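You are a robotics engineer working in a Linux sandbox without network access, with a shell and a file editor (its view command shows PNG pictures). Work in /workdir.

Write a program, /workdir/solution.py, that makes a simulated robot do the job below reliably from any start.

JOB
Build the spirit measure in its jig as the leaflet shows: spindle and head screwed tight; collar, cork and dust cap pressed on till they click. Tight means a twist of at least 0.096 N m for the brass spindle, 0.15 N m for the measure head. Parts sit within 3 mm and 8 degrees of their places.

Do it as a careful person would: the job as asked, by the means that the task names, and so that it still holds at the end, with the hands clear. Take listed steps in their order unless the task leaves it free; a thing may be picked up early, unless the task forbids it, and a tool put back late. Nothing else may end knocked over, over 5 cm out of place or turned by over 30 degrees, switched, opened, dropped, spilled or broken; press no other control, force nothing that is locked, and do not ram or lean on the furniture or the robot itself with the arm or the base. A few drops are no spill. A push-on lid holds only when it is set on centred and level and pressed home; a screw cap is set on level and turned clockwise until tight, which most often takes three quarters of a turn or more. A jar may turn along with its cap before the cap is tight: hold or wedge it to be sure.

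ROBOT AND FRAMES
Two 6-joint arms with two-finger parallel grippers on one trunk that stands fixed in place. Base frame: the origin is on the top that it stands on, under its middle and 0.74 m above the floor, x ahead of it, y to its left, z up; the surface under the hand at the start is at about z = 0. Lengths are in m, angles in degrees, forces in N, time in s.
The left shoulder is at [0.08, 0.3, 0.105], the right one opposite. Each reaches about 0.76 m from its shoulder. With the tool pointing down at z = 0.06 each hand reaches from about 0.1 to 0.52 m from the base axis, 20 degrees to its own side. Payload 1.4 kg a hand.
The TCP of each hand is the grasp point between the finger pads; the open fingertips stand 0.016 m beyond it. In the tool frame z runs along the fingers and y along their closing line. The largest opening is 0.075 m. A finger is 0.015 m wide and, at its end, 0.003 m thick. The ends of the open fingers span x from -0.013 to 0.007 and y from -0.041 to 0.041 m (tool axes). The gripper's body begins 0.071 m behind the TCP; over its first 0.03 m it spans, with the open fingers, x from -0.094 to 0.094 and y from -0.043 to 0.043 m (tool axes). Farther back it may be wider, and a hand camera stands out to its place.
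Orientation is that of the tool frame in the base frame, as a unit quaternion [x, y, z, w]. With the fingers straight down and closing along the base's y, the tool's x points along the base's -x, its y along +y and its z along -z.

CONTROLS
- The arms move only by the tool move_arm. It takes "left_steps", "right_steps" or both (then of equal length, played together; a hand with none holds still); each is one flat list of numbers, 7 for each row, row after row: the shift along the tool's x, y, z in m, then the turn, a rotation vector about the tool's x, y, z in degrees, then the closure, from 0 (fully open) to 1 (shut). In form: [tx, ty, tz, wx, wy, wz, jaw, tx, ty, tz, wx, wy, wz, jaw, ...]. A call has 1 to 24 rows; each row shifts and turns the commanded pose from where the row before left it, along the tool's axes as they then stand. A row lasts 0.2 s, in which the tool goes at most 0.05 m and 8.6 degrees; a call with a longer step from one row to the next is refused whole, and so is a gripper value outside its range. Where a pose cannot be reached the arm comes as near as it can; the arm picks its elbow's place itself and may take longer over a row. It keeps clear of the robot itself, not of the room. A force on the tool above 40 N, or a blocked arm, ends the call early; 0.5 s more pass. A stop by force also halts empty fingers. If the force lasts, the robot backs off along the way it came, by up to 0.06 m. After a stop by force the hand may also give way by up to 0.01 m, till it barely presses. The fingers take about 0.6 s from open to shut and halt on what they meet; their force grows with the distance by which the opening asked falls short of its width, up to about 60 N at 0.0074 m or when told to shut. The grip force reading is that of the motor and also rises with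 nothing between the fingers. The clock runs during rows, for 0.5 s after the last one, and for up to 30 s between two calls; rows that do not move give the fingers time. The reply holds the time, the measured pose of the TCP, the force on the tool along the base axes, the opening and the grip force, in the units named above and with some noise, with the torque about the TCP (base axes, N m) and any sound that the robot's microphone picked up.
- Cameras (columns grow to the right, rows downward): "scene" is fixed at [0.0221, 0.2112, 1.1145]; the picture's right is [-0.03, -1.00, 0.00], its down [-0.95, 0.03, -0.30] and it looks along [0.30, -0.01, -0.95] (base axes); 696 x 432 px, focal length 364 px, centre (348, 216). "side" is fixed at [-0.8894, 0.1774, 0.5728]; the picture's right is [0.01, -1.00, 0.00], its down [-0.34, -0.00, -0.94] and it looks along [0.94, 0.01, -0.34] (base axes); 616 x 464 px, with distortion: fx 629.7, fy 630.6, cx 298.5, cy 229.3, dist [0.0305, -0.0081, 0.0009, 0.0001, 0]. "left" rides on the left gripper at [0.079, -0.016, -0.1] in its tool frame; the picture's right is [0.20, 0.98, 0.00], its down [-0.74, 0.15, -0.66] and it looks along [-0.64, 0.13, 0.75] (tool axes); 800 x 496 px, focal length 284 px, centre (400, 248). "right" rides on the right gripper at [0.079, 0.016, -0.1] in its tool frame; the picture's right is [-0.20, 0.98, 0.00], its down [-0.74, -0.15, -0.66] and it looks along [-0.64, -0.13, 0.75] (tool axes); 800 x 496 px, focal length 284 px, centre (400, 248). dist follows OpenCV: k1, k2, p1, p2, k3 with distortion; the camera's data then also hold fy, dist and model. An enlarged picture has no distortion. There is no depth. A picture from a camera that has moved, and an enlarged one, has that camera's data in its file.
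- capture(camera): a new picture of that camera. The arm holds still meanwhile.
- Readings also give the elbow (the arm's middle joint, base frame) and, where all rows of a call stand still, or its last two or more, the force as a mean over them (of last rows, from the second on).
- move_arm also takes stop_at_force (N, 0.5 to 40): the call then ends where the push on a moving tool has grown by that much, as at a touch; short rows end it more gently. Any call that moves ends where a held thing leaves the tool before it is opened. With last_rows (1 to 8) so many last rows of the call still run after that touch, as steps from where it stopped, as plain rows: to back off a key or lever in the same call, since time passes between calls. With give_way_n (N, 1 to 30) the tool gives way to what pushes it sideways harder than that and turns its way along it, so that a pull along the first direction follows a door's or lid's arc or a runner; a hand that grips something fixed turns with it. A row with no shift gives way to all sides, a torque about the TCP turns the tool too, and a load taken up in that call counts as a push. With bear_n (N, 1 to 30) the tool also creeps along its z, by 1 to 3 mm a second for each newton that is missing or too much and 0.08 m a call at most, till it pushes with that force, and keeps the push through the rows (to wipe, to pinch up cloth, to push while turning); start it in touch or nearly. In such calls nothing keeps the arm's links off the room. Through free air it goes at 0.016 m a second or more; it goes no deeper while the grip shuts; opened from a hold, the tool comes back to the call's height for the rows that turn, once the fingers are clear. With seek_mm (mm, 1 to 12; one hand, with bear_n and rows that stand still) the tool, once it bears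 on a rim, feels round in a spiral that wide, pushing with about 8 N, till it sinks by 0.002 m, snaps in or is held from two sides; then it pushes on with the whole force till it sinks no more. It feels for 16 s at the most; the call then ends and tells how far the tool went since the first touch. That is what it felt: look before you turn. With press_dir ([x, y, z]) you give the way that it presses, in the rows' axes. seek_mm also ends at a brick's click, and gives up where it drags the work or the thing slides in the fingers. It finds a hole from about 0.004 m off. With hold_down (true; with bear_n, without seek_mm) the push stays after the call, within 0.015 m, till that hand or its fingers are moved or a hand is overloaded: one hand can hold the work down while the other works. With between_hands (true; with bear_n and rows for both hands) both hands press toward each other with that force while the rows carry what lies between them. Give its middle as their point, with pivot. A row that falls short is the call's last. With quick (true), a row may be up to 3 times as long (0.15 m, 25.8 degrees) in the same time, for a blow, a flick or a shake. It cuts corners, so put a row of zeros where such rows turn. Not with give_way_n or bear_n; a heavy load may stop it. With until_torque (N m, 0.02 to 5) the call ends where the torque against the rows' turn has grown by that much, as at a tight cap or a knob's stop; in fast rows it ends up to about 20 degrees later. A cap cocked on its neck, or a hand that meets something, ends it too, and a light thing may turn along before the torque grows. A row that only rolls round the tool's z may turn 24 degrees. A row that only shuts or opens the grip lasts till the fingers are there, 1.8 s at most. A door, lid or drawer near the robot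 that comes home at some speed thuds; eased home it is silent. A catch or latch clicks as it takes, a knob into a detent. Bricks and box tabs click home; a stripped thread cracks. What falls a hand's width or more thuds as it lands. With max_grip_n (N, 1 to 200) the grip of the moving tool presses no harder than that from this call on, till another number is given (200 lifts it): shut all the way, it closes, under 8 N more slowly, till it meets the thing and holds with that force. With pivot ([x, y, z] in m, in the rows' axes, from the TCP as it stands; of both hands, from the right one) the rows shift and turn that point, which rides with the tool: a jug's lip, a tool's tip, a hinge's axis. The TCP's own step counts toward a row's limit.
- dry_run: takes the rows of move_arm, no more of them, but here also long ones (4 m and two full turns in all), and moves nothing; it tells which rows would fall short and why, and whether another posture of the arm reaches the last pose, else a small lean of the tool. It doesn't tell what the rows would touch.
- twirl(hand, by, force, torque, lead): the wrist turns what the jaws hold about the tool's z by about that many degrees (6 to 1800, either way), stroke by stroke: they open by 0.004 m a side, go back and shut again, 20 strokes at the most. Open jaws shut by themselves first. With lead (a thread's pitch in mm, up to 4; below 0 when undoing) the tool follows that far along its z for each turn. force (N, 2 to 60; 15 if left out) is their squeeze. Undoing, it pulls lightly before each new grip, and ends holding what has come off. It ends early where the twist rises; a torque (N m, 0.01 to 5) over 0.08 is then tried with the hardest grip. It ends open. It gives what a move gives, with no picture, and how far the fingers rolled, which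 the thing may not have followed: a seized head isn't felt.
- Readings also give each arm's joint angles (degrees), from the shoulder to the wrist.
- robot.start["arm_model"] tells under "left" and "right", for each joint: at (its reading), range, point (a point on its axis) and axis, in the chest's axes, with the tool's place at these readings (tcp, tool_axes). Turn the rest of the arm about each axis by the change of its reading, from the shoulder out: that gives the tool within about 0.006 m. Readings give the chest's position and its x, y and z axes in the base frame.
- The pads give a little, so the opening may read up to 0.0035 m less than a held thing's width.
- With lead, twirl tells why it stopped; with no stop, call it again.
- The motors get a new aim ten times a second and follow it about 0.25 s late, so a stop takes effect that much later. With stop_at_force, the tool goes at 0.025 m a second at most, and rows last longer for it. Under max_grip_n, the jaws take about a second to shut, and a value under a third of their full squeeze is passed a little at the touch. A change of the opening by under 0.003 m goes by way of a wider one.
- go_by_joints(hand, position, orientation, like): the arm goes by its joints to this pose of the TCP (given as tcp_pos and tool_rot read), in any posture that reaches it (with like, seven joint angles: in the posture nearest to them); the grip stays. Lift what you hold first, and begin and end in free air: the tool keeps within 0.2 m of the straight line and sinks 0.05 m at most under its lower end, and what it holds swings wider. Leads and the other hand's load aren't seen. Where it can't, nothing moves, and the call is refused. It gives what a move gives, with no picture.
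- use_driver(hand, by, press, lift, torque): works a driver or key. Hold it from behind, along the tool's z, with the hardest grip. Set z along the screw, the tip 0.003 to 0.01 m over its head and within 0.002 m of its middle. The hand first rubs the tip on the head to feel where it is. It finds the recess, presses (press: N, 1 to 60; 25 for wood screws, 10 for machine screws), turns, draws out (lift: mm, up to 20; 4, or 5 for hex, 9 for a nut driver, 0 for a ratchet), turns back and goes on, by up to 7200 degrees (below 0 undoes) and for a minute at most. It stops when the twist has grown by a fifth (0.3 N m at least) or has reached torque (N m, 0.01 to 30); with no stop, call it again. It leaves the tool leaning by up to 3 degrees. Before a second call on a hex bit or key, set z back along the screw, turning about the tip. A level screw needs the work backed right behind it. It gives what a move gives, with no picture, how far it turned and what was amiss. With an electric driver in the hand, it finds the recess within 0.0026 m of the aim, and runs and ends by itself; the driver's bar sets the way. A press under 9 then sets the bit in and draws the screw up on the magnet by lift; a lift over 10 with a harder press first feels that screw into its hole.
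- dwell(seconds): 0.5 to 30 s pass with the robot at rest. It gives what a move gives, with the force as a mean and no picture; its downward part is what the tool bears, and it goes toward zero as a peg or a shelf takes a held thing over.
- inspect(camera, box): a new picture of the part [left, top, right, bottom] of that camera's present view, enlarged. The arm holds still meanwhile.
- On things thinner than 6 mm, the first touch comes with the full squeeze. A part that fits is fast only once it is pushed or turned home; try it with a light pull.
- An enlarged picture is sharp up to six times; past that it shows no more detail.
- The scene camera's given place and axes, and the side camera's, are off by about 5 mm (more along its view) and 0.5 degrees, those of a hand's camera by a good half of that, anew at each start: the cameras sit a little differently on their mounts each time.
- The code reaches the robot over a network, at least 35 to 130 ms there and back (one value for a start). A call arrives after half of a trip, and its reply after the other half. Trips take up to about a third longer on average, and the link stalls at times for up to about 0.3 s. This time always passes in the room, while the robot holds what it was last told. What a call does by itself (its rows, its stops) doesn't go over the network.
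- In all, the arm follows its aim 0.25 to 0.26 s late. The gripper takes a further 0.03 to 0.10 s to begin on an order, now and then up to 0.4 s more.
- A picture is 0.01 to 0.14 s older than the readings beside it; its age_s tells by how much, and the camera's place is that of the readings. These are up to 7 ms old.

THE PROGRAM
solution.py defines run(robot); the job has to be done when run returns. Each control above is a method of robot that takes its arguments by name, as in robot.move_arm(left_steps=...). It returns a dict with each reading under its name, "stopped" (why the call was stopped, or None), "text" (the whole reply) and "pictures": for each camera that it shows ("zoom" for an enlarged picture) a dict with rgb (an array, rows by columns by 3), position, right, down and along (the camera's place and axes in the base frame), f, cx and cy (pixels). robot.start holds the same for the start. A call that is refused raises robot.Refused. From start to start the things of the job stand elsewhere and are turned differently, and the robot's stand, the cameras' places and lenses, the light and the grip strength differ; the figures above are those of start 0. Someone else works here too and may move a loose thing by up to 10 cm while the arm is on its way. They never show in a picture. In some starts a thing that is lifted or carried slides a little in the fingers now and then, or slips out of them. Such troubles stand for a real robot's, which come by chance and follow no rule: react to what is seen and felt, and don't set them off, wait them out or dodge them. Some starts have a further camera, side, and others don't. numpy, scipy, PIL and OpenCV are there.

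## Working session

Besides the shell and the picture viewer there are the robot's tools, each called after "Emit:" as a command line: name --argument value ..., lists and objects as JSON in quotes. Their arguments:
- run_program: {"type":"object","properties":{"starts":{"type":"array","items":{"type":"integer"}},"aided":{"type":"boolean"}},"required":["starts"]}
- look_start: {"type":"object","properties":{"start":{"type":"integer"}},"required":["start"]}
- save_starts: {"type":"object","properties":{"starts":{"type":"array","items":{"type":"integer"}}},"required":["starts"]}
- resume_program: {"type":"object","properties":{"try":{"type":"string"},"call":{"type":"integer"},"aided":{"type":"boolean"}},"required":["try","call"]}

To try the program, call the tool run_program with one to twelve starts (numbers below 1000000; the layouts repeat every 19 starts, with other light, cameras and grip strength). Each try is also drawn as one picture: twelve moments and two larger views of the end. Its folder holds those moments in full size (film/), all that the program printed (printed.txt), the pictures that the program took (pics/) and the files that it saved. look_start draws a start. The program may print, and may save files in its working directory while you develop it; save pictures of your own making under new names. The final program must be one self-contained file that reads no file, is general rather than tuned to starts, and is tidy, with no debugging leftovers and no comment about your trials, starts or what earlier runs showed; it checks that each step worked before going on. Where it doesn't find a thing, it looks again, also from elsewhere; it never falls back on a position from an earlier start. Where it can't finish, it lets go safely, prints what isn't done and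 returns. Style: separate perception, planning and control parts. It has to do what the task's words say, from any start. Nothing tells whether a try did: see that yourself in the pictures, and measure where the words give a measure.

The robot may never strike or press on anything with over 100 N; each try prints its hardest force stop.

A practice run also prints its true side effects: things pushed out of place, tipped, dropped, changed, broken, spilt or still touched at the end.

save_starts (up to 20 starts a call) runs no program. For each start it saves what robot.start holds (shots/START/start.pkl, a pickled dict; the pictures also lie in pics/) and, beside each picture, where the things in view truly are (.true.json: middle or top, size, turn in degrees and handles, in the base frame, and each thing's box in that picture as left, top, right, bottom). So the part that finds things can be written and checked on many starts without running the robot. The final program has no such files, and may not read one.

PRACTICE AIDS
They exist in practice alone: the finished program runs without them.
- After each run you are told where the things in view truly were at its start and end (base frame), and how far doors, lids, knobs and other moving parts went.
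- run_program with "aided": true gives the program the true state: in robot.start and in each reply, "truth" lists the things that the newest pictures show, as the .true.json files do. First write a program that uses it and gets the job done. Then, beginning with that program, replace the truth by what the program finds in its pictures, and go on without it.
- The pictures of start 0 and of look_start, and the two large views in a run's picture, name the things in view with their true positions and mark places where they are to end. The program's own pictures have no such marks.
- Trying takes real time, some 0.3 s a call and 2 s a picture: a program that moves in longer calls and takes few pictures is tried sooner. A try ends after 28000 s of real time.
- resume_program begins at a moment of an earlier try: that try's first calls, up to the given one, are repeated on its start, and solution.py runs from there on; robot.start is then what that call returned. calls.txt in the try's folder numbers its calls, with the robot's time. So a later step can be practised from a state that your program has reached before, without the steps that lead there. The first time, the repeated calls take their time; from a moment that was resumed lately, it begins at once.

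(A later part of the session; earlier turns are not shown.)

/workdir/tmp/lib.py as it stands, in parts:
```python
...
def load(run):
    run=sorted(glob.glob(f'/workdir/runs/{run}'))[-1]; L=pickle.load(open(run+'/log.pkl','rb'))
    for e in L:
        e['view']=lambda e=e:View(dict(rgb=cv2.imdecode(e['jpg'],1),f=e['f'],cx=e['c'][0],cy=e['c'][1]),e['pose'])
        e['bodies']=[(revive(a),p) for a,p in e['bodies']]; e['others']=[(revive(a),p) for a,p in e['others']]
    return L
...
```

Emit:
run_program --starts '[218,219,220,221,222,223,224,225,226,227]'

```text
start 218: the program ran to its end; ended at 902 s after 568 calls; force stops 0; side effects: none; picture: runs/036_start218/film.png
truly, at the start (base frame, m): push bar middle [0.292, 0.036, 0.025], turned 155.0 degrees; return spring middle [0.1, -0.091, 0.009], turned 29.0 degrees; chrome housing middle [0.234, -0.181, 0.011], turned 32.0 degrees; red seal middle [0.189, 0.126, 0.015], turned -48.0 degrees; sight tube middle [0.479, -0.231, 0.017], turned 166.0 degrees; green seal middle [0.14, 0.181, 0.015], turned -48.0 degrees; brass spindle middle [0.363, 0.075, 0.027], turned -115.0 degrees; measure head middle [0.399, -0.2, 0.031], turned -101.0 degrees; copper collar middle [0.422, -0.046, 0.006], turned -148.0 degrees; tapered cork middle [0.244, -0.27, 0.014], turned 56.0 degrees; dust cap middle [0.33, -0.364, 0.007], turned 57.0 degrees; seal rest middle [0.165, 0.154, 0.006], turned -48.0 degrees; leaflet middle [0.5, 0.176, 0.133], turned -44.0 degrees
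truly, at the end (base frame, m): push bar middle [0.294, -0.06, 0.045], turned 135.0 degrees; return spring middle [0.294, -0.061, 0.043], turned 29.0 degrees; chrome housing middle [0.294, -0.061, 0.062], turned 42.0 degrees; red seal middle [0.294, -0.061, 0.062], turned -76.0 degrees; sight tube middle [0.294, -0.061, 0.081], turned -157.0 degrees; green seal middle [0.294, -0.061, 0.101], turned -128.0 degrees; brass spindle middle [0.294, -0.06, 0.087], turned -31.0 degrees; measure head middle [0.294, -0.06, 0.136], turned 17.0 degrees; copper collar middle [0.294, -0.06, 0.124], turned -150.0 degrees; tapered cork middle [0.294, -0.06, 0.144], turned 122.0 degrees; dust cap middle [0.294, -0.06, 0.165], turned 117.0 degrees; seal rest middle [0.166, 0.154, 0.006], turned -49.0 degrees
The spirit measure is built.

start 219: the program ran to its end; ended at 1028 s after 631 calls; force stops 0; side effects: none; picture: runs/036_start219/film.png
truly, at the start (base frame, m): push bar middle [0.218, -0.357, 0.025], turned -73.0 degrees; return spring middle [0.404, 0.162, 0.009], turned -85.0 degrees; chrome housing middle [0.21, 0.226, 0.011], turned -29.0 degrees; red seal middle [0.346, 0.093, 0.015], turned -88.0 degrees; sight tube middle [0.464, -0.295, 0.017], turned 138.0 degrees; green seal middle [0.343, 0.167, 0.015], turned -88.0 degrees; brass spindle middle [0.401, -0.033, 0.027], turned -157.0 degrees; measure head middle [0.147, -0.149, 0.031], turned 172.0 degrees; copper collar middle [0.352, -0.261, 0.006], turned 18.0 degrees; tapered cork middle [0.386, -0.406, 0.014], turned 23.0 degrees; dust cap middle [0.242, -0.234, 0.007], turned 70.0 degrees; seal rest middle [0.345, 0.13, 0.006], turned -88.0 degrees; leaflet middle [0.625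, -0.06, 0.133], turned -89.0 degrees
truly, at the end (base frame, m): push bar middle [0.315, -0.15, 0.045], turned -90.0 degrees; return spring middle [0.315, -0.15, 0.043], turned 179.0 degrees; chrome housing middle [0.316, -0.15, 0.062], turned -122.0 degrees; red seal middle [0.316, -0.15, 0.062], turned -101.0 degrees; sight tube middle [0.315, -0.15, 0.081], turned 169.0 degrees; green seal middle [0.315, -0.149, 0.101], turned -170.0 degrees; brass spindle middle [0.315, -0.15, 0.087], turned -75.0 degrees; measure head middle [0.315, -0.15, 0.136], turned -112.0 degrees; copper collar middle [0.315, -0.15, 0.124], turned 11.0 degrees; tapered cork middle [0.315, -0.15, 0.144], turned 72.0 degrees; dust cap middle [0.315, -0.15, 0.165], turned 110.0 degrees; seal rest middle [0.345, 0.129, 0.006], turned -88.0 degrees
return spring: the return spring cannot be brought to the jig as it is held; trying again
return spring: the return spring cannot be brought to the jig as it is held; trying again
The spirit measure is built.

start 220: the program ran to its end; ended at 905 s after 599 calls; force stops 0; side effects: none; picture: runs/036_start220/film.png
truly, at the start (base frame, m): push bar middle [0.567, 0.282, 0.025], turned 108.0 degrees; return spring middle [0.51, 0.235, 0.009], turned 51.0 degrees; chrome housing middle [0.585, 0.535, 0.011], turned 68.0 degrees; red seal middle [0.477, 0.345, 0.015], turned -113.0 degrees; sight tube middle [0.344, 0.028, 0.017], turned -88.0 degrees; green seal middle [0.507, 0.413, 0.015], turned -113.0 degrees; brass spindle middle [0.306, 0.079, 0.027], turned 33.0 degrees; measure head middle [0.259, 0.272, 0.031], turned -36.0 degrees; copper collar middle [0.122, 0.085, 0.006], turned 95.0 degrees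; tapered cork middle [0.495, 0.107, 0.014], turned 127.0 degrees; dust cap middle [0.553, 0.129, 0.007], turned -119.0 degrees; seal rest middle [0.492, 0.379, 0.006], turned -113.0 degrees; leaflet middle [0.613, -0.026, 0.133], turned -139.0 degrees
truly, at the end (base frame, m): push bar middle [0.4, 0.166, 0.045], turned 45.0 degrees; return spring middle [0.4, 0.166, 0.043], turned 36.0 degrees; chrome housing middle [0.4, 0.166, 0.062], turned 21.0 degrees; red seal middle [0.4, 0.166, 0.062], turned -141.0 degrees; sight tube middle [0.399, 0.166, 0.081], turned -66.0 degrees; green seal middle [0.399, 0.166, 0.101], turned -150.0 degrees; brass spindle middle [0.4, 0.166, 0.087], turned 144.0 degrees; measure head middle [0.4, 0.166, 0.136], turned 10.0 degrees; copper collar middle [0.4, 0.166, 0.124], turned 134.0 degrees; tapered cork middle [0.4, 0.166, 0.144], turned 115.0 degrees; dust cap middle [0.4, 0.166, 0.165], turned -93.0 degrees; seal rest middle [0.492, 0.379, 0.006], turned -113.0 degrees
The spirit measure is built.

start 221: the program ran to its end; ended at 1002 s after 634 calls; force stops 0; side effects: none; picture: runs/036_start221/film.png
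truly, at the start (base frame, m): push bar middle [0.413, 0.034, 0.025], turned -174.0 degrees; return spring middle [0.297, -0.119, 0.009], turned -165.0 degrees; chrome housing middle [0.201, -0.086, 0.011], turned 127.0 degrees; red seal middle [0.179, 0.047, 0.015], turned -13.0 degrees; sight tube middle [0.545, -0.256, 0.017], turned -28.0 degrees; green seal middle [0.107, 0.063, 0.015], turned -13.0 degrees; brass spindle middle [0.483, -0.235, 0.027], turned -146.0 degrees; measure head middle [0.336, -0.288, 0.031], turned -135.0 degrees; copper collar middle [0.401, -0.375, 0.006], turned 162.0 degrees; tapered cork middle [0.25, -0.157, 0.014], turned -32.0 degrees; dust cap middle [0.268, -0.203, 0.007], turned -81.0 degrees; leaflet middle [0.62, 0.088, 0.133], turned -52.0 degrees; seal rest middle [0.143, 0.055, 0.006], turned -13.0 degrees
truly, at the end (base frame, m): push bar middle [0.4, -0.166, 0.045], turned 135.0 degrees; return spring middle [0.4, -0.167, 0.043], turned 177.0 degrees; chrome housing middle [0.4, -0.167, 0.062], turned 97.0 degrees; red seal middle [0.4, -0.167, 0.062], turned -57.0 degrees; sight tube middle [0.4, -0.167, 0.081], turned -11.0 degrees; green seal middle [0.4, -0.166, 0.101], turned -88.0 degrees; brass spindle middle [0.4, -0.166, 0.087], turned -59.0 degrees; measure head middle [0.4, -0.166, 0.136], turned -56.0 degrees; copper collar middle [0.4, -0.166, 0.124], turned -168.0 degrees; tapered cork middle [0.4, -0.166, 0.144], turned -55.0 degrees; dust cap middle [0.4, -0.166, 0.165], turned -84.0 degrees
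chrome housing: the right hand lost its part; trying again
The spirit measure is built.

start 222: the program ran to its end; ended at 971 s after 590 calls; force stops 0; side effects: none; picture: runs/036_start222/film.png
truly, at the start (base frame, m): push bar middle [0.244, -0.285, 0.025], turned -122.0 degrees; return spring middle [0.155, -0.127, 0.009], turned 85.0 degrees; chrome housing middle [0.406, 0.29, 0.011], turned 128.0 degrees; red seal middle [0.404, 0.034, 0.015], turned -87.0 degrees; sight tube middle [0.134, -0.029, 0.017], turned -5.0 degrees; green seal middle [0.401, 0.108, 0.015], turned -87.0 degrees; brass spindle middle [0.414, -0.19, 0.027], turned 172.0 degrees; measure head middle [0.262, -0.404, 0.031], turned 43.0 degrees; copper collar middle [0.393, -0.374, 0.006], turned -120.0 degrees; tapered cork middle [0.424, -0.284, 0.014], turned -25.0 degrees; dust cap middle [0.159, -0.21, 0.007], turned -159.0 degrees; seal rest middle [0.403, 0.071, 0.006], turned -87.0 degrees; leaflet middle [0.603, -0.136, 0.133], turned -101.0 degrees
truly, at the end (base frame, m): push bar middle [0.315, -0.15, 0.045], turned -90.0 degrees; return spring middle [0.314, -0.15, 0.043], turned 70.0 degrees; chrome housing middle [0.314, -0.15, 0.062], turned 40.0 degrees; red seal middle [0.314, -0.15, 0.062], turned -102.0 degrees; sight tube middle [0.313, -0.151, 0.081], turned -51.0 degrees; green seal middle [0.315, -0.15, 0.101], turned -107.0 degrees; brass spindle middle [0.315, -0.15, 0.087], turned -89.0 degrees; measure head middle [0.315, -0.15, 0.136], turned 177.0 degrees; copper collar middle [0.315, -0.15, 0.124], turned -75.0 degrees; tapered cork middle [0.315, -0.15, 0.144], turned 15.0 degrees; dust cap middle [0.315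, -0.15, 0.165], turned -128.0 degrees
The spirit measure is built.

start 223: the program ran to its end; ended at 1006 s after 633 calls; force stops 0; side effects: none; picture: runs/036_start223/film.png
truly, at the start (base frame, m): push bar middle [0.381, 0.331, 0.025], turned -78.0 degrees; return spring middle [0.551, 0.405, 0.009], turned -54.0 degrees; chrome housing middle [0.503, 0.219, 0.011], turned -19.0 degrees; red seal middle [0.6, 0.28, 0.015], turned -133.0 degrees; sight tube middle [0.329, 0.08, 0.017], turned 50.0 degrees; green seal middle [0.651, 0.335, 0.015], turned -133.0 degrees; brass spindle middle [0.731, 0.406, 0.027], turned -70.0 degrees; measure head middle [0.297, 0.279, 0.031], turned -12.0 degrees; copper collar middle [0.12, 0.182, 0.006], turned 156.0 degrees; tapered cork middle [0.277, -0.02, 0.014], turned 49.0 degrees; dust cap middle [0.19, 0.044, 0.007], turned -66.0 degrees; seal rest middle [0.626, 0.308, 0.006], turned -133.0 degrees; leaflet middle [0.635, 0.069, 0.133], turned -129.0 degrees
truly, at the end (base frame, m): push bar middle [0.4, 0.166, 0.045], turned -135.0 degrees; return spring middle [0.4, 0.166, 0.043], turned -94.0 degrees; chrome housing middle [0.399, 0.167, 0.062], turned -45.0 degrees; red seal middle [0.399, 0.167, 0.062], turned -156.0 degrees; sight tube middle [0.399, 0.167, 0.081], turned 53.0 degrees; green seal middle [0.4, 0.167, 0.101], turned 175.0 degrees; brass spindle middle [0.4, 0.166, 0.087], turned -56.0 degrees; measure head middle [0.4, 0.166, 0.136], turned 30.0 degrees; copper collar middle [0.4, 0.166, 0.124], turned 152.0 degrees; tapered cork middle [0.4, 0.166, 0.144], turned 84.0 degrees; dust cap middle [0.4, 0.166, 0.165], turned -18.0 degrees
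dust cap: the dust cap is no longer there; trying again
dust cap: the dust cap is not where it was seen; trying again
The spirit measure is built.

start 224: the program ran to its end; ended at 3142 s after 1070 calls; force stops 0; side effects: none; picture: runs/036_start224/film.png
truly, at the start (base frame, m): push bar middle [0.443, -0.086, 0.025], turned 146.0 degrees; return spring middle [0.357, -0.087, 0.009], turned -10.0 degrees; chrome housing middle [0.03, 0.145, 0.011], turned 26.0 degrees; red seal middle [0.213, -0.031, 0.015], turned 3.0 degrees; sight tube middle [0.428, 0.115, 0.017], turned 63.0 degrees; green seal middle [0.139, -0.036, 0.015], turned 3.0 degrees; brass spindle middle [0.361, -0.138, 0.027], turned -177.0 degrees; measure head middle [0.78, -0.159, 0.031], turned -75.0 degrees; copper collar middle [0.67, -0.024, 0.006], turned 163.0 degrees; tapered cork middle [0.342, 0.095, 0.014], turned 19.0 degrees; dust cap middle [0.654, 0.107, 0.007], turned -53.0 degrees; leaflet middle [0.542, 0.308, 0.133], turned -12.0 degrees; seal rest middle [0.176, -0.033, 0.006], turned 3.0 degrees
truly, at the end (base frame, m): push bar middle [0.45, 0.015, 0.045], turned 180.0 degrees; return spring middle [0.45, 0.015, 0.043], turned 22.0 degrees; chrome housing middle [0.449, 0.015, 0.062], turned -60.0 degrees; red seal middle [0.449, 0.015, 0.062], turned 42.0 degrees; sight tube middle [0.449, 0.015, 0.081], turned 49.0 degrees; green seal middle [0.45, 0.015, 0.101], turned 39.0 degrees; brass spindle middle [0.45, 0.015, 0.087], turned -98.0 degrees; measure head middle [0.795, -0.152, 0.031], turned -127.0 degrees; copper collar middle [0.67, -0.024, 0.006], turned 163.0 degrees; tapered cork middle [0.342, 0.095, 0.014],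 turned 19.0 degrees; dust cap middle [0.654, 0.107, 0.007], turned -53.0 degrees; seal rest middle [0.175, -0.033, 0.006], turned 4.0 degrees; leaflet middle [0.542, 0.308, 0.133], turned -12.0 degrees
measure head: the fingers do not get to the measure head; trying again
measure head: the fingers do not get to the measure head; trying again
measure head: the fingers missed the measure head; trying again
measure head: the measure head cannot be taken; trying again
measure head: the measure head cannot be taken; trying again
measure head: the measure head cannot be taken; trying again
measure head: the measure head cannot be taken; trying again
measure head: the measure head cannot be taken; trying again
measure head: the measure head cannot be taken; trying again
measure head: the measure head cannot be taken; trying again
measure head: the measure head cannot be taken; trying again
measure head: the measure head cannot be taken; trying again
measure head: the measure head cannot be taken; trying again
measure head: the measure head cannot be taken; trying again
measure head: the measure head cannot be taken; trying again
measure head: the measure head cannot be taken; trying again
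measure head: the measure head cannot be taken; trying again
measure head: the measure head cannot be taken; trying again
measure head: the measure head cannot be taken; trying again
measure head: the measure head cannot be taken; trying again
measure head: the measure head cannot be taken; trying again
Stopping: the measure head could not be fitted.
Not fitted: measure head, copper collar, tapered cork, dust cap.

start 225: the program ran to its end; ended at 920 s after 582 calls; force stops 0; side effects: none; picture: runs/036_start225/film.png
truly, at the start (base frame, m): push bar middle [0.372, 0.365, 0.025], turned 104.0 degrees; return spring middle [0.323, 0.4, 0.009], turned 93.0 degrees; chrome housing middle [0.465, 0.495, 0.011], turned 95.0 degrees; red seal middle [0.348, 0.551, 0.015], turned -99.0 degrees; sight tube middle [0.312, -0.081, 0.017], turned -4.0 degrees; green seal middle [0.359, 0.624, 0.015], turned -99.0 degrees; brass spindle middle [0.224, 0.632, 0.027], turned -98.0 degrees; measure head middle [0.441, 0.302, 0.031], turned -83.0 degrees; copper collar middle [0.199, -0.098, 0.006], turned 102.0 degrees; tapered cork middle [0.279, 0.137, 0.014], turned -66.0 degrees; dust cap middle [0.164, 0.141, 0.007], turned 47.0 degrees; seal rest middle [0.354, 0.588, 0.006], turned -99.0 degrees
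truly, at the end (base frame, m): push bar middle [0.315, 0.25, 0.045], turned 90.0 degrees; return spring middle [0.315, 0.249, 0.043], turned 61.0 degrees; chrome housing middle [0.315, 0.249, 0.062], turned 61.0 degrees; red seal middle [0.315, 0.25, 0.062], turned -148.0 degrees; sight tube middle [0.314, 0.249, 0.081], turned 41.0 degrees; green seal middle [0.315, 0.25, 0.101], turned -150.0 degrees; brass spindle middle [0.315, 0.25, 0.087], turned -84.0 degrees; measure head middle [0.315, 0.25, 0.136], turned -4.0 degrees; copper collar middle [0.315, 0.25, 0.124], turned 163.0 degrees; tapered cork middle [0.315, 0.25, 0.144], turned -38.0 degrees; dust cap middle [0.315, 0.25, 0.165], turned 50.0 degrees; seal rest middle [0.352, 0.589, 0.006], turned -99.0 degrees
The spirit measure is built.

start 226: the program ran to its end; ended at 1008 s after 634 calls; force stops 0; side effects: none; picture: runs/036_start226/film.png
truly, at the start (base frame, m): push bar middle [0.504, 0.253, 0.025], turned 5.0 degrees; return spring middle [0.537, 0.595, 0.009], turned 19.0 degrees; chrome housing middle [0.705, 0.394, 0.011], turned -172.0 degrees; red seal middle [0.54, 0.363, 0.015], turned -122.0 degrees; sight tube middle [0.161, 0.055, 0.017], turned -173.0 degrees; green seal middle [0.58, 0.426, 0.015], turned -122.0 degrees; brass spindle middle [0.425, 0.38, 0.027], turned -93.0 degrees; measure head middle [0.241, -0.026, 0.031], turned -57.0 degrees; copper collar middle [0.238, 0.231, 0.006], turned 10.0 degrees; tapered cork middle [0.415, -0.13, 0.014], turned 18.0 degrees; dust cap middle [0.382, 0.056, 0.007], turned 31.0 degrees; leaflet middle [0.632, 0.048, 0.133], turned -123.0 degrees; seal rest middle [0.56, 0.394, 0.006], turned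 -122.0 degrees
truly, at the end (base frame, m): push bar middle [0.4, 0.166, 0.045], turned 45.0 degrees; return spring middle [0.4, 0.167, 0.043], turned -36.0 degrees; chrome housing middle [0.399, 0.166, 0.062], turned 143.0 degrees; red seal middle [0.399, 0.167, 0.062], turned -157.0 degrees; sight tube middle [0.399, 0.166, 0.081], turned -126.0 degrees; green seal middle [0.399, 0.166, 0.101], turned -157.0 degrees; brass spindle middle [0.4, 0.166, 0.087], turned -37.0 degrees; measure head middle [0.4, 0.166, 0.136], turned 59.0 degrees; copper collar middle [0.4, 0.166, 0.124], turned -22.0 degrees; tapered cork middle [0.4, 0.166, 0.144], turned 59.0 degrees; dust cap middle [0.4, 0.166, 0.165], turned 48.0 degrees
The spirit measure is built.

start 227: the program ran to its end; ended at 952 s after 584 calls; force stops 0; side effects: none; picture: runs/036_start227/film.png
truly, at the start (base frame, m): push bar middle [0.377, 0.283, 0.025], turned -41.0 degrees; return spring middle [0.545, 0.166, 0.009], turned -63.0 degrees; chrome housing middle [0.488, 0.531, 0.011], turned -175.0 degrees; red seal middle [0.492, 0.292, 0.015], turned -101.0 degrees; sight tube middle [0.407, -0.006, 0.017], turned -136.0 degrees; green seal middle [0.506, 0.364, 0.015], turned -101.0 degrees; brass spindle middle [0.379, -0.058, 0.027], turned -4.0 degrees; measure head middle [0.301, -0.141, 0.031], turned -168.0 degrees; copper collar middle [0.215, 0.063, 0.006], turned 2.0 degrees; tapered cork middle [0.303, 0.236, 0.014], turned -107.0 degrees; dust cap middle [0.262, 0.022, 0.007], turned 151.0 degrees; seal rest middle [0.499, 0.328, 0.006], turned -101.0 degrees; leaflet middle [0.565, -0.11, 0.133], turned -130.0 degrees
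truly, at the end (base frame, m): push bar middle [0.329, 0.096, 0.045], turned -135.0 degrees; return spring middle [0.329, 0.095, 0.043], turned -83.0 degrees; chrome housing middle [0.329, 0.095, 0.062], turned 118.0 degrees; red seal middle [0.33, 0.096, 0.062], turned -137.0 degrees; sight tube middle [0.329, 0.095, 0.081], turned -130.0 degrees; green seal middle [0.329, 0.095, 0.101], turned -146.0 degrees; brass spindle middle [0.329, 0.096, 0.087], turned 96.0 degrees; measure head middle [0.329, 0.096, 0.136], turned -68.0 degrees; copper collar middle [0.329, 0.096, 0.124], turned 8.0 degrees; tapered cork middle [0.329, 0.096, 0.144], turned -130.0 degrees; dust cap middle [0.329, 0.096, 0.165], turned 168.0 degrees; seal rest middle [0.499, 0.326, 0.006], turned -101.0 degrees
The spirit measure is built.
```

View /workdir/runs/036_start224/film.png

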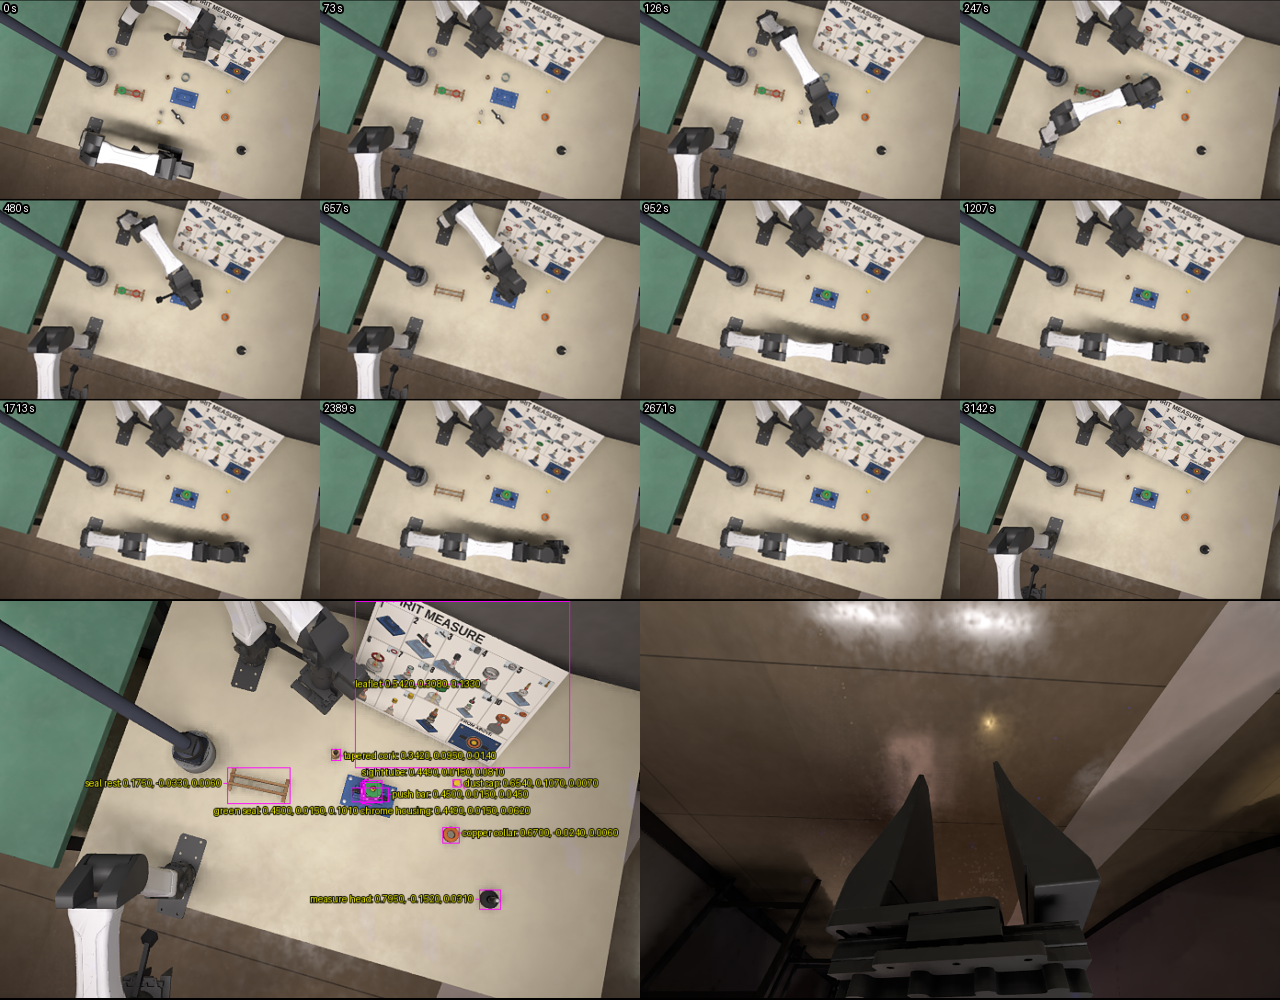

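```bash
cd /workdir; cat sol/i_carry.py
```

```text
RANK_COST = 0.7    # of each step down in the order of the ways to let a part go


def stack_top(room):
    return max([Jig.TOP] + [pose[2, 3] + SHAPES[name].height for name, pose in room.built.items()])


def grasp_pose(part, heading, tilt, grip):
    """The tool's pose on a standing part, with the pads' lowest corner at the grip's height over its foot.

    The more the tool tilts, the nearer to that corner the pads take the part.
    """
    edge = Fingers.EDGE if tilt >= 0 else Fingers.EDGE - Fingers.WIDTH[0]
    corner = part[:3, 3] + UP * grip - rot_z(heading)[:, 0] * edge * max(0.0, 1 - abs(tilt) / (45 * DEG))
    return tool_pose(corner, heading, tilt) @ frame(None, (-edge, 0, -FINGERTIP))


def usual_width(name):
    return SHAPES[name].width_above(STEPS[name].grip * MM)


def wide_opening(width):
    """The opening with which the fingers pass a part that wide."""
    return min(width + 18 * MM, FULL_OPENING)


@dataclass
class Grasp:
    """A way to take a part from the table or to put it there; retreat leads from it into free air.

    grip is the height of the fingertips over the point that lies so far along the part's axis.
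    """
    hand: str
    part: np.ndarray
    heading: float
    tilt: float
    grip: float
    along: float
    width: float
    retreat: np.ndarray = None
    cost: float = 0.0

    @property
    def pose(self):
        return grasp_pose(self.part @ frame(None, UP * self.along), self.heading, self.tilt, self.grip)

    @property
    def hover(self):
        return shifted(self.pose, self.retreat)

    @property
    def held(self):
        return inverse(self.pose) @ self.part


def posture_cost(room, hand, pose):
    """Grows as the wrist turns, as the joints near their ends and as the elbow straightens."""
    joints = room.calibration.motor_joints(hand, pose, np.pi)
    near_end = np.maximum(0, 1 - np.minimum(joints - LOWEST, HIGHEST - joints) / (10 * DEG))
    straight = max(0, 2 - joints[2] / (28 * DEG))
    return 0.5 * (joints[4] ** 2 + joints[5] ** 2) + (near_end ** 2).sum() + 2 * straight ** 2


def mishap_cost(room, pose):
    """Grows near the poses in which a grasp has failed."""
    apart = [untwist(inverse(failed) @ pose) / np.repeat([25 * MM, 25 * DEG], 3) for failed in room.mishaps]
    return sum(1.5 * np.exp(-difference @ difference) for difference in apart)


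def plan_grasp(room, hand, name, part, heading, tilt, grip, leeway=0.0):
    """The grasp with that heading, tilt and height of the fingertips, or None if there is no room for it.

    A part that does not stand is taken near its middle, or by its ends if the fingers close along its axis.
    """
    shape, by_ends = SHAPES[name], held_by_ends(inverse(tool_pose(np.zeros(3), heading, tilt)) @ part)
    along = 0.0 if stands(part) else (0.5 if by_ends else 0.55) * shape.height
    if not stands(part):
        grip = max(grip, 1.5 * MM - apply(part, UP * along)[2])
    grasp = Grasp(hand, part, heading, tilt, grip, along, shape.height if by_ends else shape.width_above(along + grip))
    pose, spheres = grasp.pose, hand_spheres(hand, wide_opening(grasp.width))
    ignore = (name, *room.under(shape.middle(part)))
    clearance = room.clearance(hand, pose, spheres, ignore, leeway=leeway)
    if clearance < 3 * MM or room.distances(moved_spheres(pose, hand_spheres(hand, grasp.width)), ignore).min() < 0:
        return None
    rise = max(shape.height - along - grip + 18 * MM, 68 * MM - apply(pose, UP * FINGERTIP)[2], 35 * MM)
    on_stack = np.linalg.norm((part - room.jig)[:2, 3]) < shape.radius
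    if on_stack:
        rise = max(rise, stack_top(room) + 12 * MM - shape.lowest(part))
    for slant in [0.0] if on_stack else dict.fromkeys((0.0, tilt / 2, tilt)):
        retreat = (UP - rot_z(heading)[:, 0] * np.tan(slant)) * rise
        grasp.retreat = retreat * min(1, 0.1 / np.linalg.norm(retreat))
        least = min(room.clearance(hand, shifted(pose, grasp.retreat * share), spheres, ignore, leeway=leeway)
                    for share in (.25, .5, 1))
        if least >= 3 * MM:
            tight = max(0, 1 - min(least, clearance) / (20 * MM))
            grasp.cost = posture_cost(room, hand, pose) + mishap_cost(room, pose) + 3 * tight ** 2 + abs(slant)
            return grasp
    return None


def grasps(room, hand, name, part, tilt, grip, thorough=False):
    """All grasps of a standing part with that tilt and height of the fingertips, best first."""
    bearing = stance_of(hand, part)[1]
    found = (plan_grasp(room, hand, name, part, bearing + turn * DEG, tilt, grip, room.LEEWAY * thorough)
             for turn in range(-90, 91, 5 if thorough else 15))
    return sorted((grasp for grasp in found if grasp), key=lambda grasp: grasp.cost)


@dataclass
class Fitting:
    """The yaw at which a held part goes down the jig's axis, and how far it can be turned from there."""
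    yaw: float
    stroke: float
    cost: float


def plan_fitting(room, hand, name, held):
    """The best way to bring a part that is held so into the jig, or None."""
    step, spheres = STEPS[name], hand_spheres(hand, wide_opening(usual_width(name)))

    def cost_at(yaw):
        poses = [upright(room.jig[:3, 3] + UP * height, yaw) @ inverse(held)
                 for height in (stack_top(room) + 14 * MM, step.seat * MM)]
        clearance = min(room.clearance(hand, pose, spheres, ('jig', name, *room.built)) for pose in poses)
        if clearance < 8 * MM:
            return np.inf
        return posture_cost(room, hand, poses[0]) + 3 * max(0, 1 - clearance / (25 * MM)) ** 2

    ahead = stance_of(hand, room.jig)[1] - heading_and_tilt(inverse(held))[0]
    if step.action == 'screw':
        yaws = ahead + np.arange(-90, 91, 15) * DEG
        costs = [cost_at(yaw) for yaw in yaws]
        options = [Fitting(yaws[j], yaws[j] - yaws[i], max(costs[i:j + 1]) / 4 + 3 / (yaws[j] - yaws[i]) - 1.3)
                   for i in range(len(yaws)) for j in range(i + 4, len(yaws))]
    elif SHAPES[name].bar is not None:
        options = [Fitting(yaw, 0.0, cost_at(yaw)) for yaw in yaw_of(room.jig) + np.array([0, np.pi])]
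    else:
        options = [Fitting(yaw, 0.0, cost_at(yaw)) for yaw in ahead + np.arange(-60, 61, 20) * DEG]
    return min((option for option in options if option.cost < np.inf), key=lambda option: option.cost, default=None)


def usual_holds(name, tilt):
    """How a part may sit in the tool frame when it is taken for the jig with that tilt."""
    turns = (0,) if SHAPES[name].bar is None else (0, 45, 90, 135)
    return [inverse(grasp_pose(np.eye(4), turn * DEG, tilt, STEPS[name].grip * MM)) for turn in turns]


def workable_holds(room, name, hands):
    """(hand, tilt, hold) with which a part can go into the jig; the nearer hand and the best tilts come first."""
    for hand in sorted(hands, key=lambda hand: reach_to(hand, room.jig[:3, 3])):
        for tilt in np.array(STEPS[name].tilts) * DEG:
            held = next((held for held in usual_holds(name, tilt) if plan_fitting(room, hand, name, held)), None)
            if held is not None:
                yield hand, tilt, held


def plan_direct(room, name, part, ways):
    """The best grasp from which the part can go straight into the jig, or None. ways lists (hand, tilt)."""
    options, step = [], STEPS[name]
    for hand, tilt in ways:
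        found = grasps(room, hand, name, part, tilt, step.grip * MM)
        for grasp in found[:1] if SHAPES[name].bar is None else found:
            fitting = plan_fitting(room, hand, name, grasp.held)
            if fitting is not None:
                rank = step.tilts.index(round(tilt / DEG))
                options.append((grasp.cost + fitting.cost + 0.4 * rank + 3 * reach_to(hand, room.jig[:3, 3]), grasp))
    return min(options, key=lambda option: option[0], default=(0, None))[1]


def put_downs(room, name, hand, tilt, grip, dislike, each=1):
    """Ways to put a part down near the jig and clear of everything, at the least disliked spots first."""
    spots = disc(0.03, room.jig[:3, 3], 0.36)
    spots = spots[spots[:, 0] > 0.1]
    spots = spots[np.argsort(dislike(spots))]
    margins = room.distances(np.c_[spots + UP * 5 * MM, np.full(len(spots), SHAPES[name].extent)], (name,))
    for margin in (45 * MM, 25 * MM, 15 * MM):
        for spot in spots[margins > margin][:25]:
            yield from grasps(room, hand, name, upright(spot), tilt, grip)[:each]


def reach_to(hand, spots):
    return np.linalg.norm((spots - arm_base(hand))[..., :2], axis=-1)


def lowest_grip(tilt):
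    """The least height of the fingertips at which the tilted hand and its camera clear the table."""
    spheres = moved_spheres(grasp_pose(np.eye(4), 0, tilt, 0), hand_spheres('left', 0))
    return (spheres[:, 3] - spheres[:, 2])[spheres[:, 3] > 7 * MM].max() + 2 * MM


def tip_height(tool):
    """The height of the fingertips' lowest corner."""
    return apply(tool, [(Fingers.EDGE - x, 0, FINGERTIP) for x in (0, Fingers.WIDTH[0])])[:, 2].min()


def release_pose(name, held, heading, tilt, spot=(0, 0, 0)):
    """The tool's pose in which the held part, or else the fingertips, come down on the table over the spot."""
    shape, tool = SHAPES[name], tool_pose(np.zeros(3), heading, tilt)
    lowest = min(shape.lowest(tool @ held), tip_height(tool) - 0.5 * MM)
    return shifted(tool, spot - np.r_[shape.middle(tool @ held)[:2], lowest])


def releases(name, held):
    """(rank, tilt, height of the fingertips) with which a held part can be let go, best first.

    Below rank 10 it then stands, perhaps after rocking; from there on it lies on its side.
    """
    level = heading_and_tilt(inverse(held))[1]
    if held_by_ends(held):
        tilts = dict(enumerate(np.array([0, 20, 40]) * DEG, 15))
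    else:
        aims = {0: level, 10: level - np.sign(level) * np.pi / 2} if FALLEN[name] else {0: level}
        tilts = {first + k: aim - np.clip(aim, -short, short)
                 for first, aim in aims.items() for k, short in enumerate(np.array([0, 5, 10, 15]) * DEG)}
    for rank, tilt in tilts.items():
        grip = tip_height(release_pose(name, held, 0.0, tilt))
        if abs(tilt) < 75 * DEG and grip > lowest_grip(tilt):
            yield rank, tilt, grip


def righting_headings(name, part, hand, thorough):
    """The headings for taking a fallen part. A thorough search also takes it aslant or by its ends."""
    shape, axis = SHAPES[name], part[:3, 2]
    if abs(axis[2]) > np.cos(20 * DEG):
        return stance_of(hand, part)[1] + np.arange(-90, 91, 15 if thorough else 30) * DEG
    by_ends = thorough and abs(axis[2]) < 0.5 and shape.bar is None and wide_opening(shape.height) < FULL_OPENING
    turns = np.add.outer(np.arange(0, 360, 90 if by_ends else 180), [0, -20, 20] if thorough else [0])
    return np.arctan2(axis[1], axis[0]) + turns.ravel() * DEG


def righting_grasps(room, name, part, hand, thorough=False):
    """The grasps of a part that has fallen, each with the rank of the best way to let it go again."""
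    ends = [part, turned_over(name, part)] if name in REVERSIBLE and lean_of(part) > 60 * DEG else [part]
    headings, tilts = righting_headings(name, part, hand, thorough), np.arange(-44, 73 if thorough else 61, 4) * DEG
    for end, heading, tilt, grip in product(ends, headings, tilts, (-5 * MM, -2 * MM, 2 * MM)[:2 + thorough]):
        grasp = plan_grasp(room, hand, name, end, heading, tilt, grip, room.LEEWAY * thorough)
        if grasp is not None:
            for rank, _, _ in islice(releases(name, centred(SHAPES[name], grasp.held)), 1):
                yield rank, grasp


def righting_cost(grasp):
    """Grows as a fallen part is taken high, aslant, or with the tool far from its axis."""
    aslant = min(abs(grasp.held[1, 2]), np.hypot(*grasp.held[::2, 2]))
    level = 0.0 if held_by_ends(grasp.held) else heading_and_tilt(inverse(grasp.held))[1]
    return grasp.cost + 100 * grasp.grip + 3 * aslant + level ** 2


def plan_righting(room, name, hands):
    """The grasp of a fallen part that best leads to its standing again."""
    for thorough in (False, True):
        options = []
        for hand in hands:
            found = list(righting_grasps(room, name, room.loose[name], hand, thorough))
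            for _, grasp in sorted(found, key=lambda option: RANK_COST * option[0] + righting_cost(option[1]))[:4]:
                with suppress(Failure):
                    put = plan_put_down(room, name, hand, centred(SHAPES[name], grasp.held))
                    options.append((righting_cost(grasp) + put.cost, grasp))
        if options:
            return min(options, key=lambda option: option[0])[1]
    raise Failure(f'no hand can take the {name} as it lies')


def plan_put_down(room, name, hand, held):
    """A way to put the held part down: upright, or else on its side so that it can be stood up next."""
    for rank, tilt, grip in releases(name, held):
        ways = put_downs(room, name, hand, tilt, grip, lambda spots: abs(reach_to(hand, spots) - 0.3), 13)
        for put in islice(ways, 26):
            part = release_pose(name, held, put.heading, tilt, put.part[:3, 3]) @ held
            if rank < 10 or any(rank < 3 for rank, _ in righting_grasps(room, name, part, hand)):
                put.cost += RANK_COST * rank
                return put
    raise Failure(f'there is no place to put the {name} down')


def grip_heights(name, part, tilt):
    """The heights at which the fingertips hold a standing part well while the hand clears the table."""
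    shape, lowest = SHAPES[name], max(STEPS[name].grip * MM, lowest_grip(tilt) - part[2, 3])
    return [grip for grip in np.arange(lowest, shape.height - 3.6 * MM, 4 * MM)
            if shape.width_above(grip + 3.3 * MM) > shape.width_above(grip) - 4 * MM]


def relay_grasps(room, name, part, hands, thorough):
    """Grasps of a loose part at any tilt. A thorough search tries all heights, more headings and less margin."""
    tilts = [-10, 0, 10, 20, 30, 40, 46, 52, 58, 63] + [-30, -20, 49, 51, 53, 55, 60, 66, 68, 70, 72] * thorough
    found = []
    for hand in hands:
        for tilt in np.array(tilts) * DEG:
            for grip in grip_heights(name, part, tilt)[:None if thorough else 2]:
                found += grasps(room, hand, name, part, tilt, grip, thorough)[:1]
    return sorted(found, key=lambda grasp: grasp.cost + 2 * grasp.tilt ** 2 + 20 * grasp.grip)


def plan_relay(room, name, take, ways):
    """A way to put the part down, once it is taken so, at a place from which it can go into the jig; or None."""
    def dislike(spots):
        return (abs(reach_to(take.hand, spots) - 0.3 - 0.25 * take.tilt) + 2 * abs(reach_to(ways[0][0], spots) - 0.3)
                + 0.3 * np.linalg.norm(spots - take.part[:3, 3], axis=1))

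    for put in put_downs(room, name, take.hand, take.tilt, take.grip, dislike):
        part = upright(put.part[:3, 3], yaw_of(take.part) + put.heading - take.heading)
        if plan_direct(room, name, part, ways):
            return put
    return None


def plan_transfer(room, name, hands):
    """A grasp of a loose part, and one for putting it down on the way if it cannot go straight into the jig.

    A part that seems to be just too far or too near gets the benefit of the doubt, till the hand sees it close up.
    """
    part, ways = room.loose[name], [way[:2] for way in workable_holds(room, name, hands)]
    best_tilts = list(dict.fromkeys(tilt for _, tilt in ways))[:4 if STEPS[name].action == 'press' else 3]
    ways = [(hand, tilt) for hand, tilt in ways if tilt in best_tilts]
    take = plan_direct(room, name, part, ways)
    if take is not None:
        return take, None
    nearest = min(hands, key=lambda hand: reach_to(hand, part[:3, 3]))
    outward = unit((part[:3, 3] - arm_base(nearest)) * [1, 1, 0]) * np.sign(0.3 - reach_to(nearest, part[:3, 3]))
    for thorough, benefit in ((False, 0), (True, 0), (True, 10 * MM), (True, 22 * MM)) if ways else ():
        for take in relay_grasps(room, name, shifted(part, outward * benefit), hands, thorough)[:12]:
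            put = plan_relay(room, name, take, ways)
            if put is not None:
                return take, put
    raise Failure(f'no hand can bring the {name} to the jig')


def plan_retake(room, name, hands):
    """The hand that can best work on a part in the jig, and how it would hold it."""
    for hand, _, held in workable_holds(room, name, hands):
        return hand, held
    raise Failure(f'no hand can reach the {name} in the jig')


def plan_inspection(room, name, part, hands):
    """A hand and a pose from which its camera has a good look at a part that lies so."""
    shape, options = SHAPES[name], []
    points, others = apply(part, shape.skin()[0]), room.bodies_near(shape.middle(part), (name,))
    for hand in hands:
        for pose in viewing_poses(room, hand, shape.middle(part), (.11, .15, .2)):
            eye = apply(pose, [.079, 0, -.1])
            cost = 6 * (1 - unhidden(points, eye, others).mean()) + 12 * np.linalg.norm(eye - shape.middle(part))
            options.append((cost + posture_cost(room, hand, pose) + mishap_cost(room, pose), hand, pose))
    if not options:
        raise Failure(f'no hand gets a good look at the {name}')
    return min(options, key=lambda option: option[0])[1:]
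```

```bash
cd /workdir; ls runs/036_start224 runs/036_start224/pics | head -30; ls runs/036_start224/pics | wc -l; python - <<'E'
import pickle,numpy as np
L=pickle.load(open('tmp/layouts.pkl','rb'))
for n in range(19):
    out=[]
    for k,t in L[n].items():
        if k in('leaflet','seal rest'): continue
        c=np.array(t['centre']); d=min(np.hypot(c[0]-.08,c[1]-s*.3) for s in(1,-1))
        if d>.56: out.append('%s %.2f %s'%(k,d,c[:2]))
    print(n,out)
E
```

```text
runs/036_start224:
calls.txt
film
film.png
pics
printed.txt
solution.py

runs/036_start224/pics:
000_left.json
000_left.png
000_right.json
000_right.png
000_scene.json
000_scene.png
000_side.json
000_side.png
001_scene.json
001_scene.png
007_scene.json
007_scene.png
008_zoom.json
008_zoom.png
009_zoom.json
009_zoom.png
010_zoom.json
010_zoom.png
011_zoom.json
011_zoom.png
012_zoom.json
958
0 ['return spring 0.59 [0.662 0.418]', 'chrome housing 0.64 [0.685 0.509]', 'green seal 0.59 [0.668 0.258]']
1 []
2 ['sight tube 0.56 [ 0.633 -0.203]']
3 []
4 []
5 []
6 []
7 ['dust cap 0.56 [ 0.63  -0.406]']
8 []
9 []
10 []
11 []
12 []
13 []
14 ['green seal 0.57 [0.651 0.335]', 'brass spindle 0.66 [0.731 0.406]']
15 ['measure head 0.71 [ 0.78  -0.159]', 'copper collar 0.65 [ 0.67  -0.024]', 'dust cap 0.61 [0.654 0.107]']
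16 []
17 ['chrome housing 0.63 [0.705 0.394]']
18 []
```

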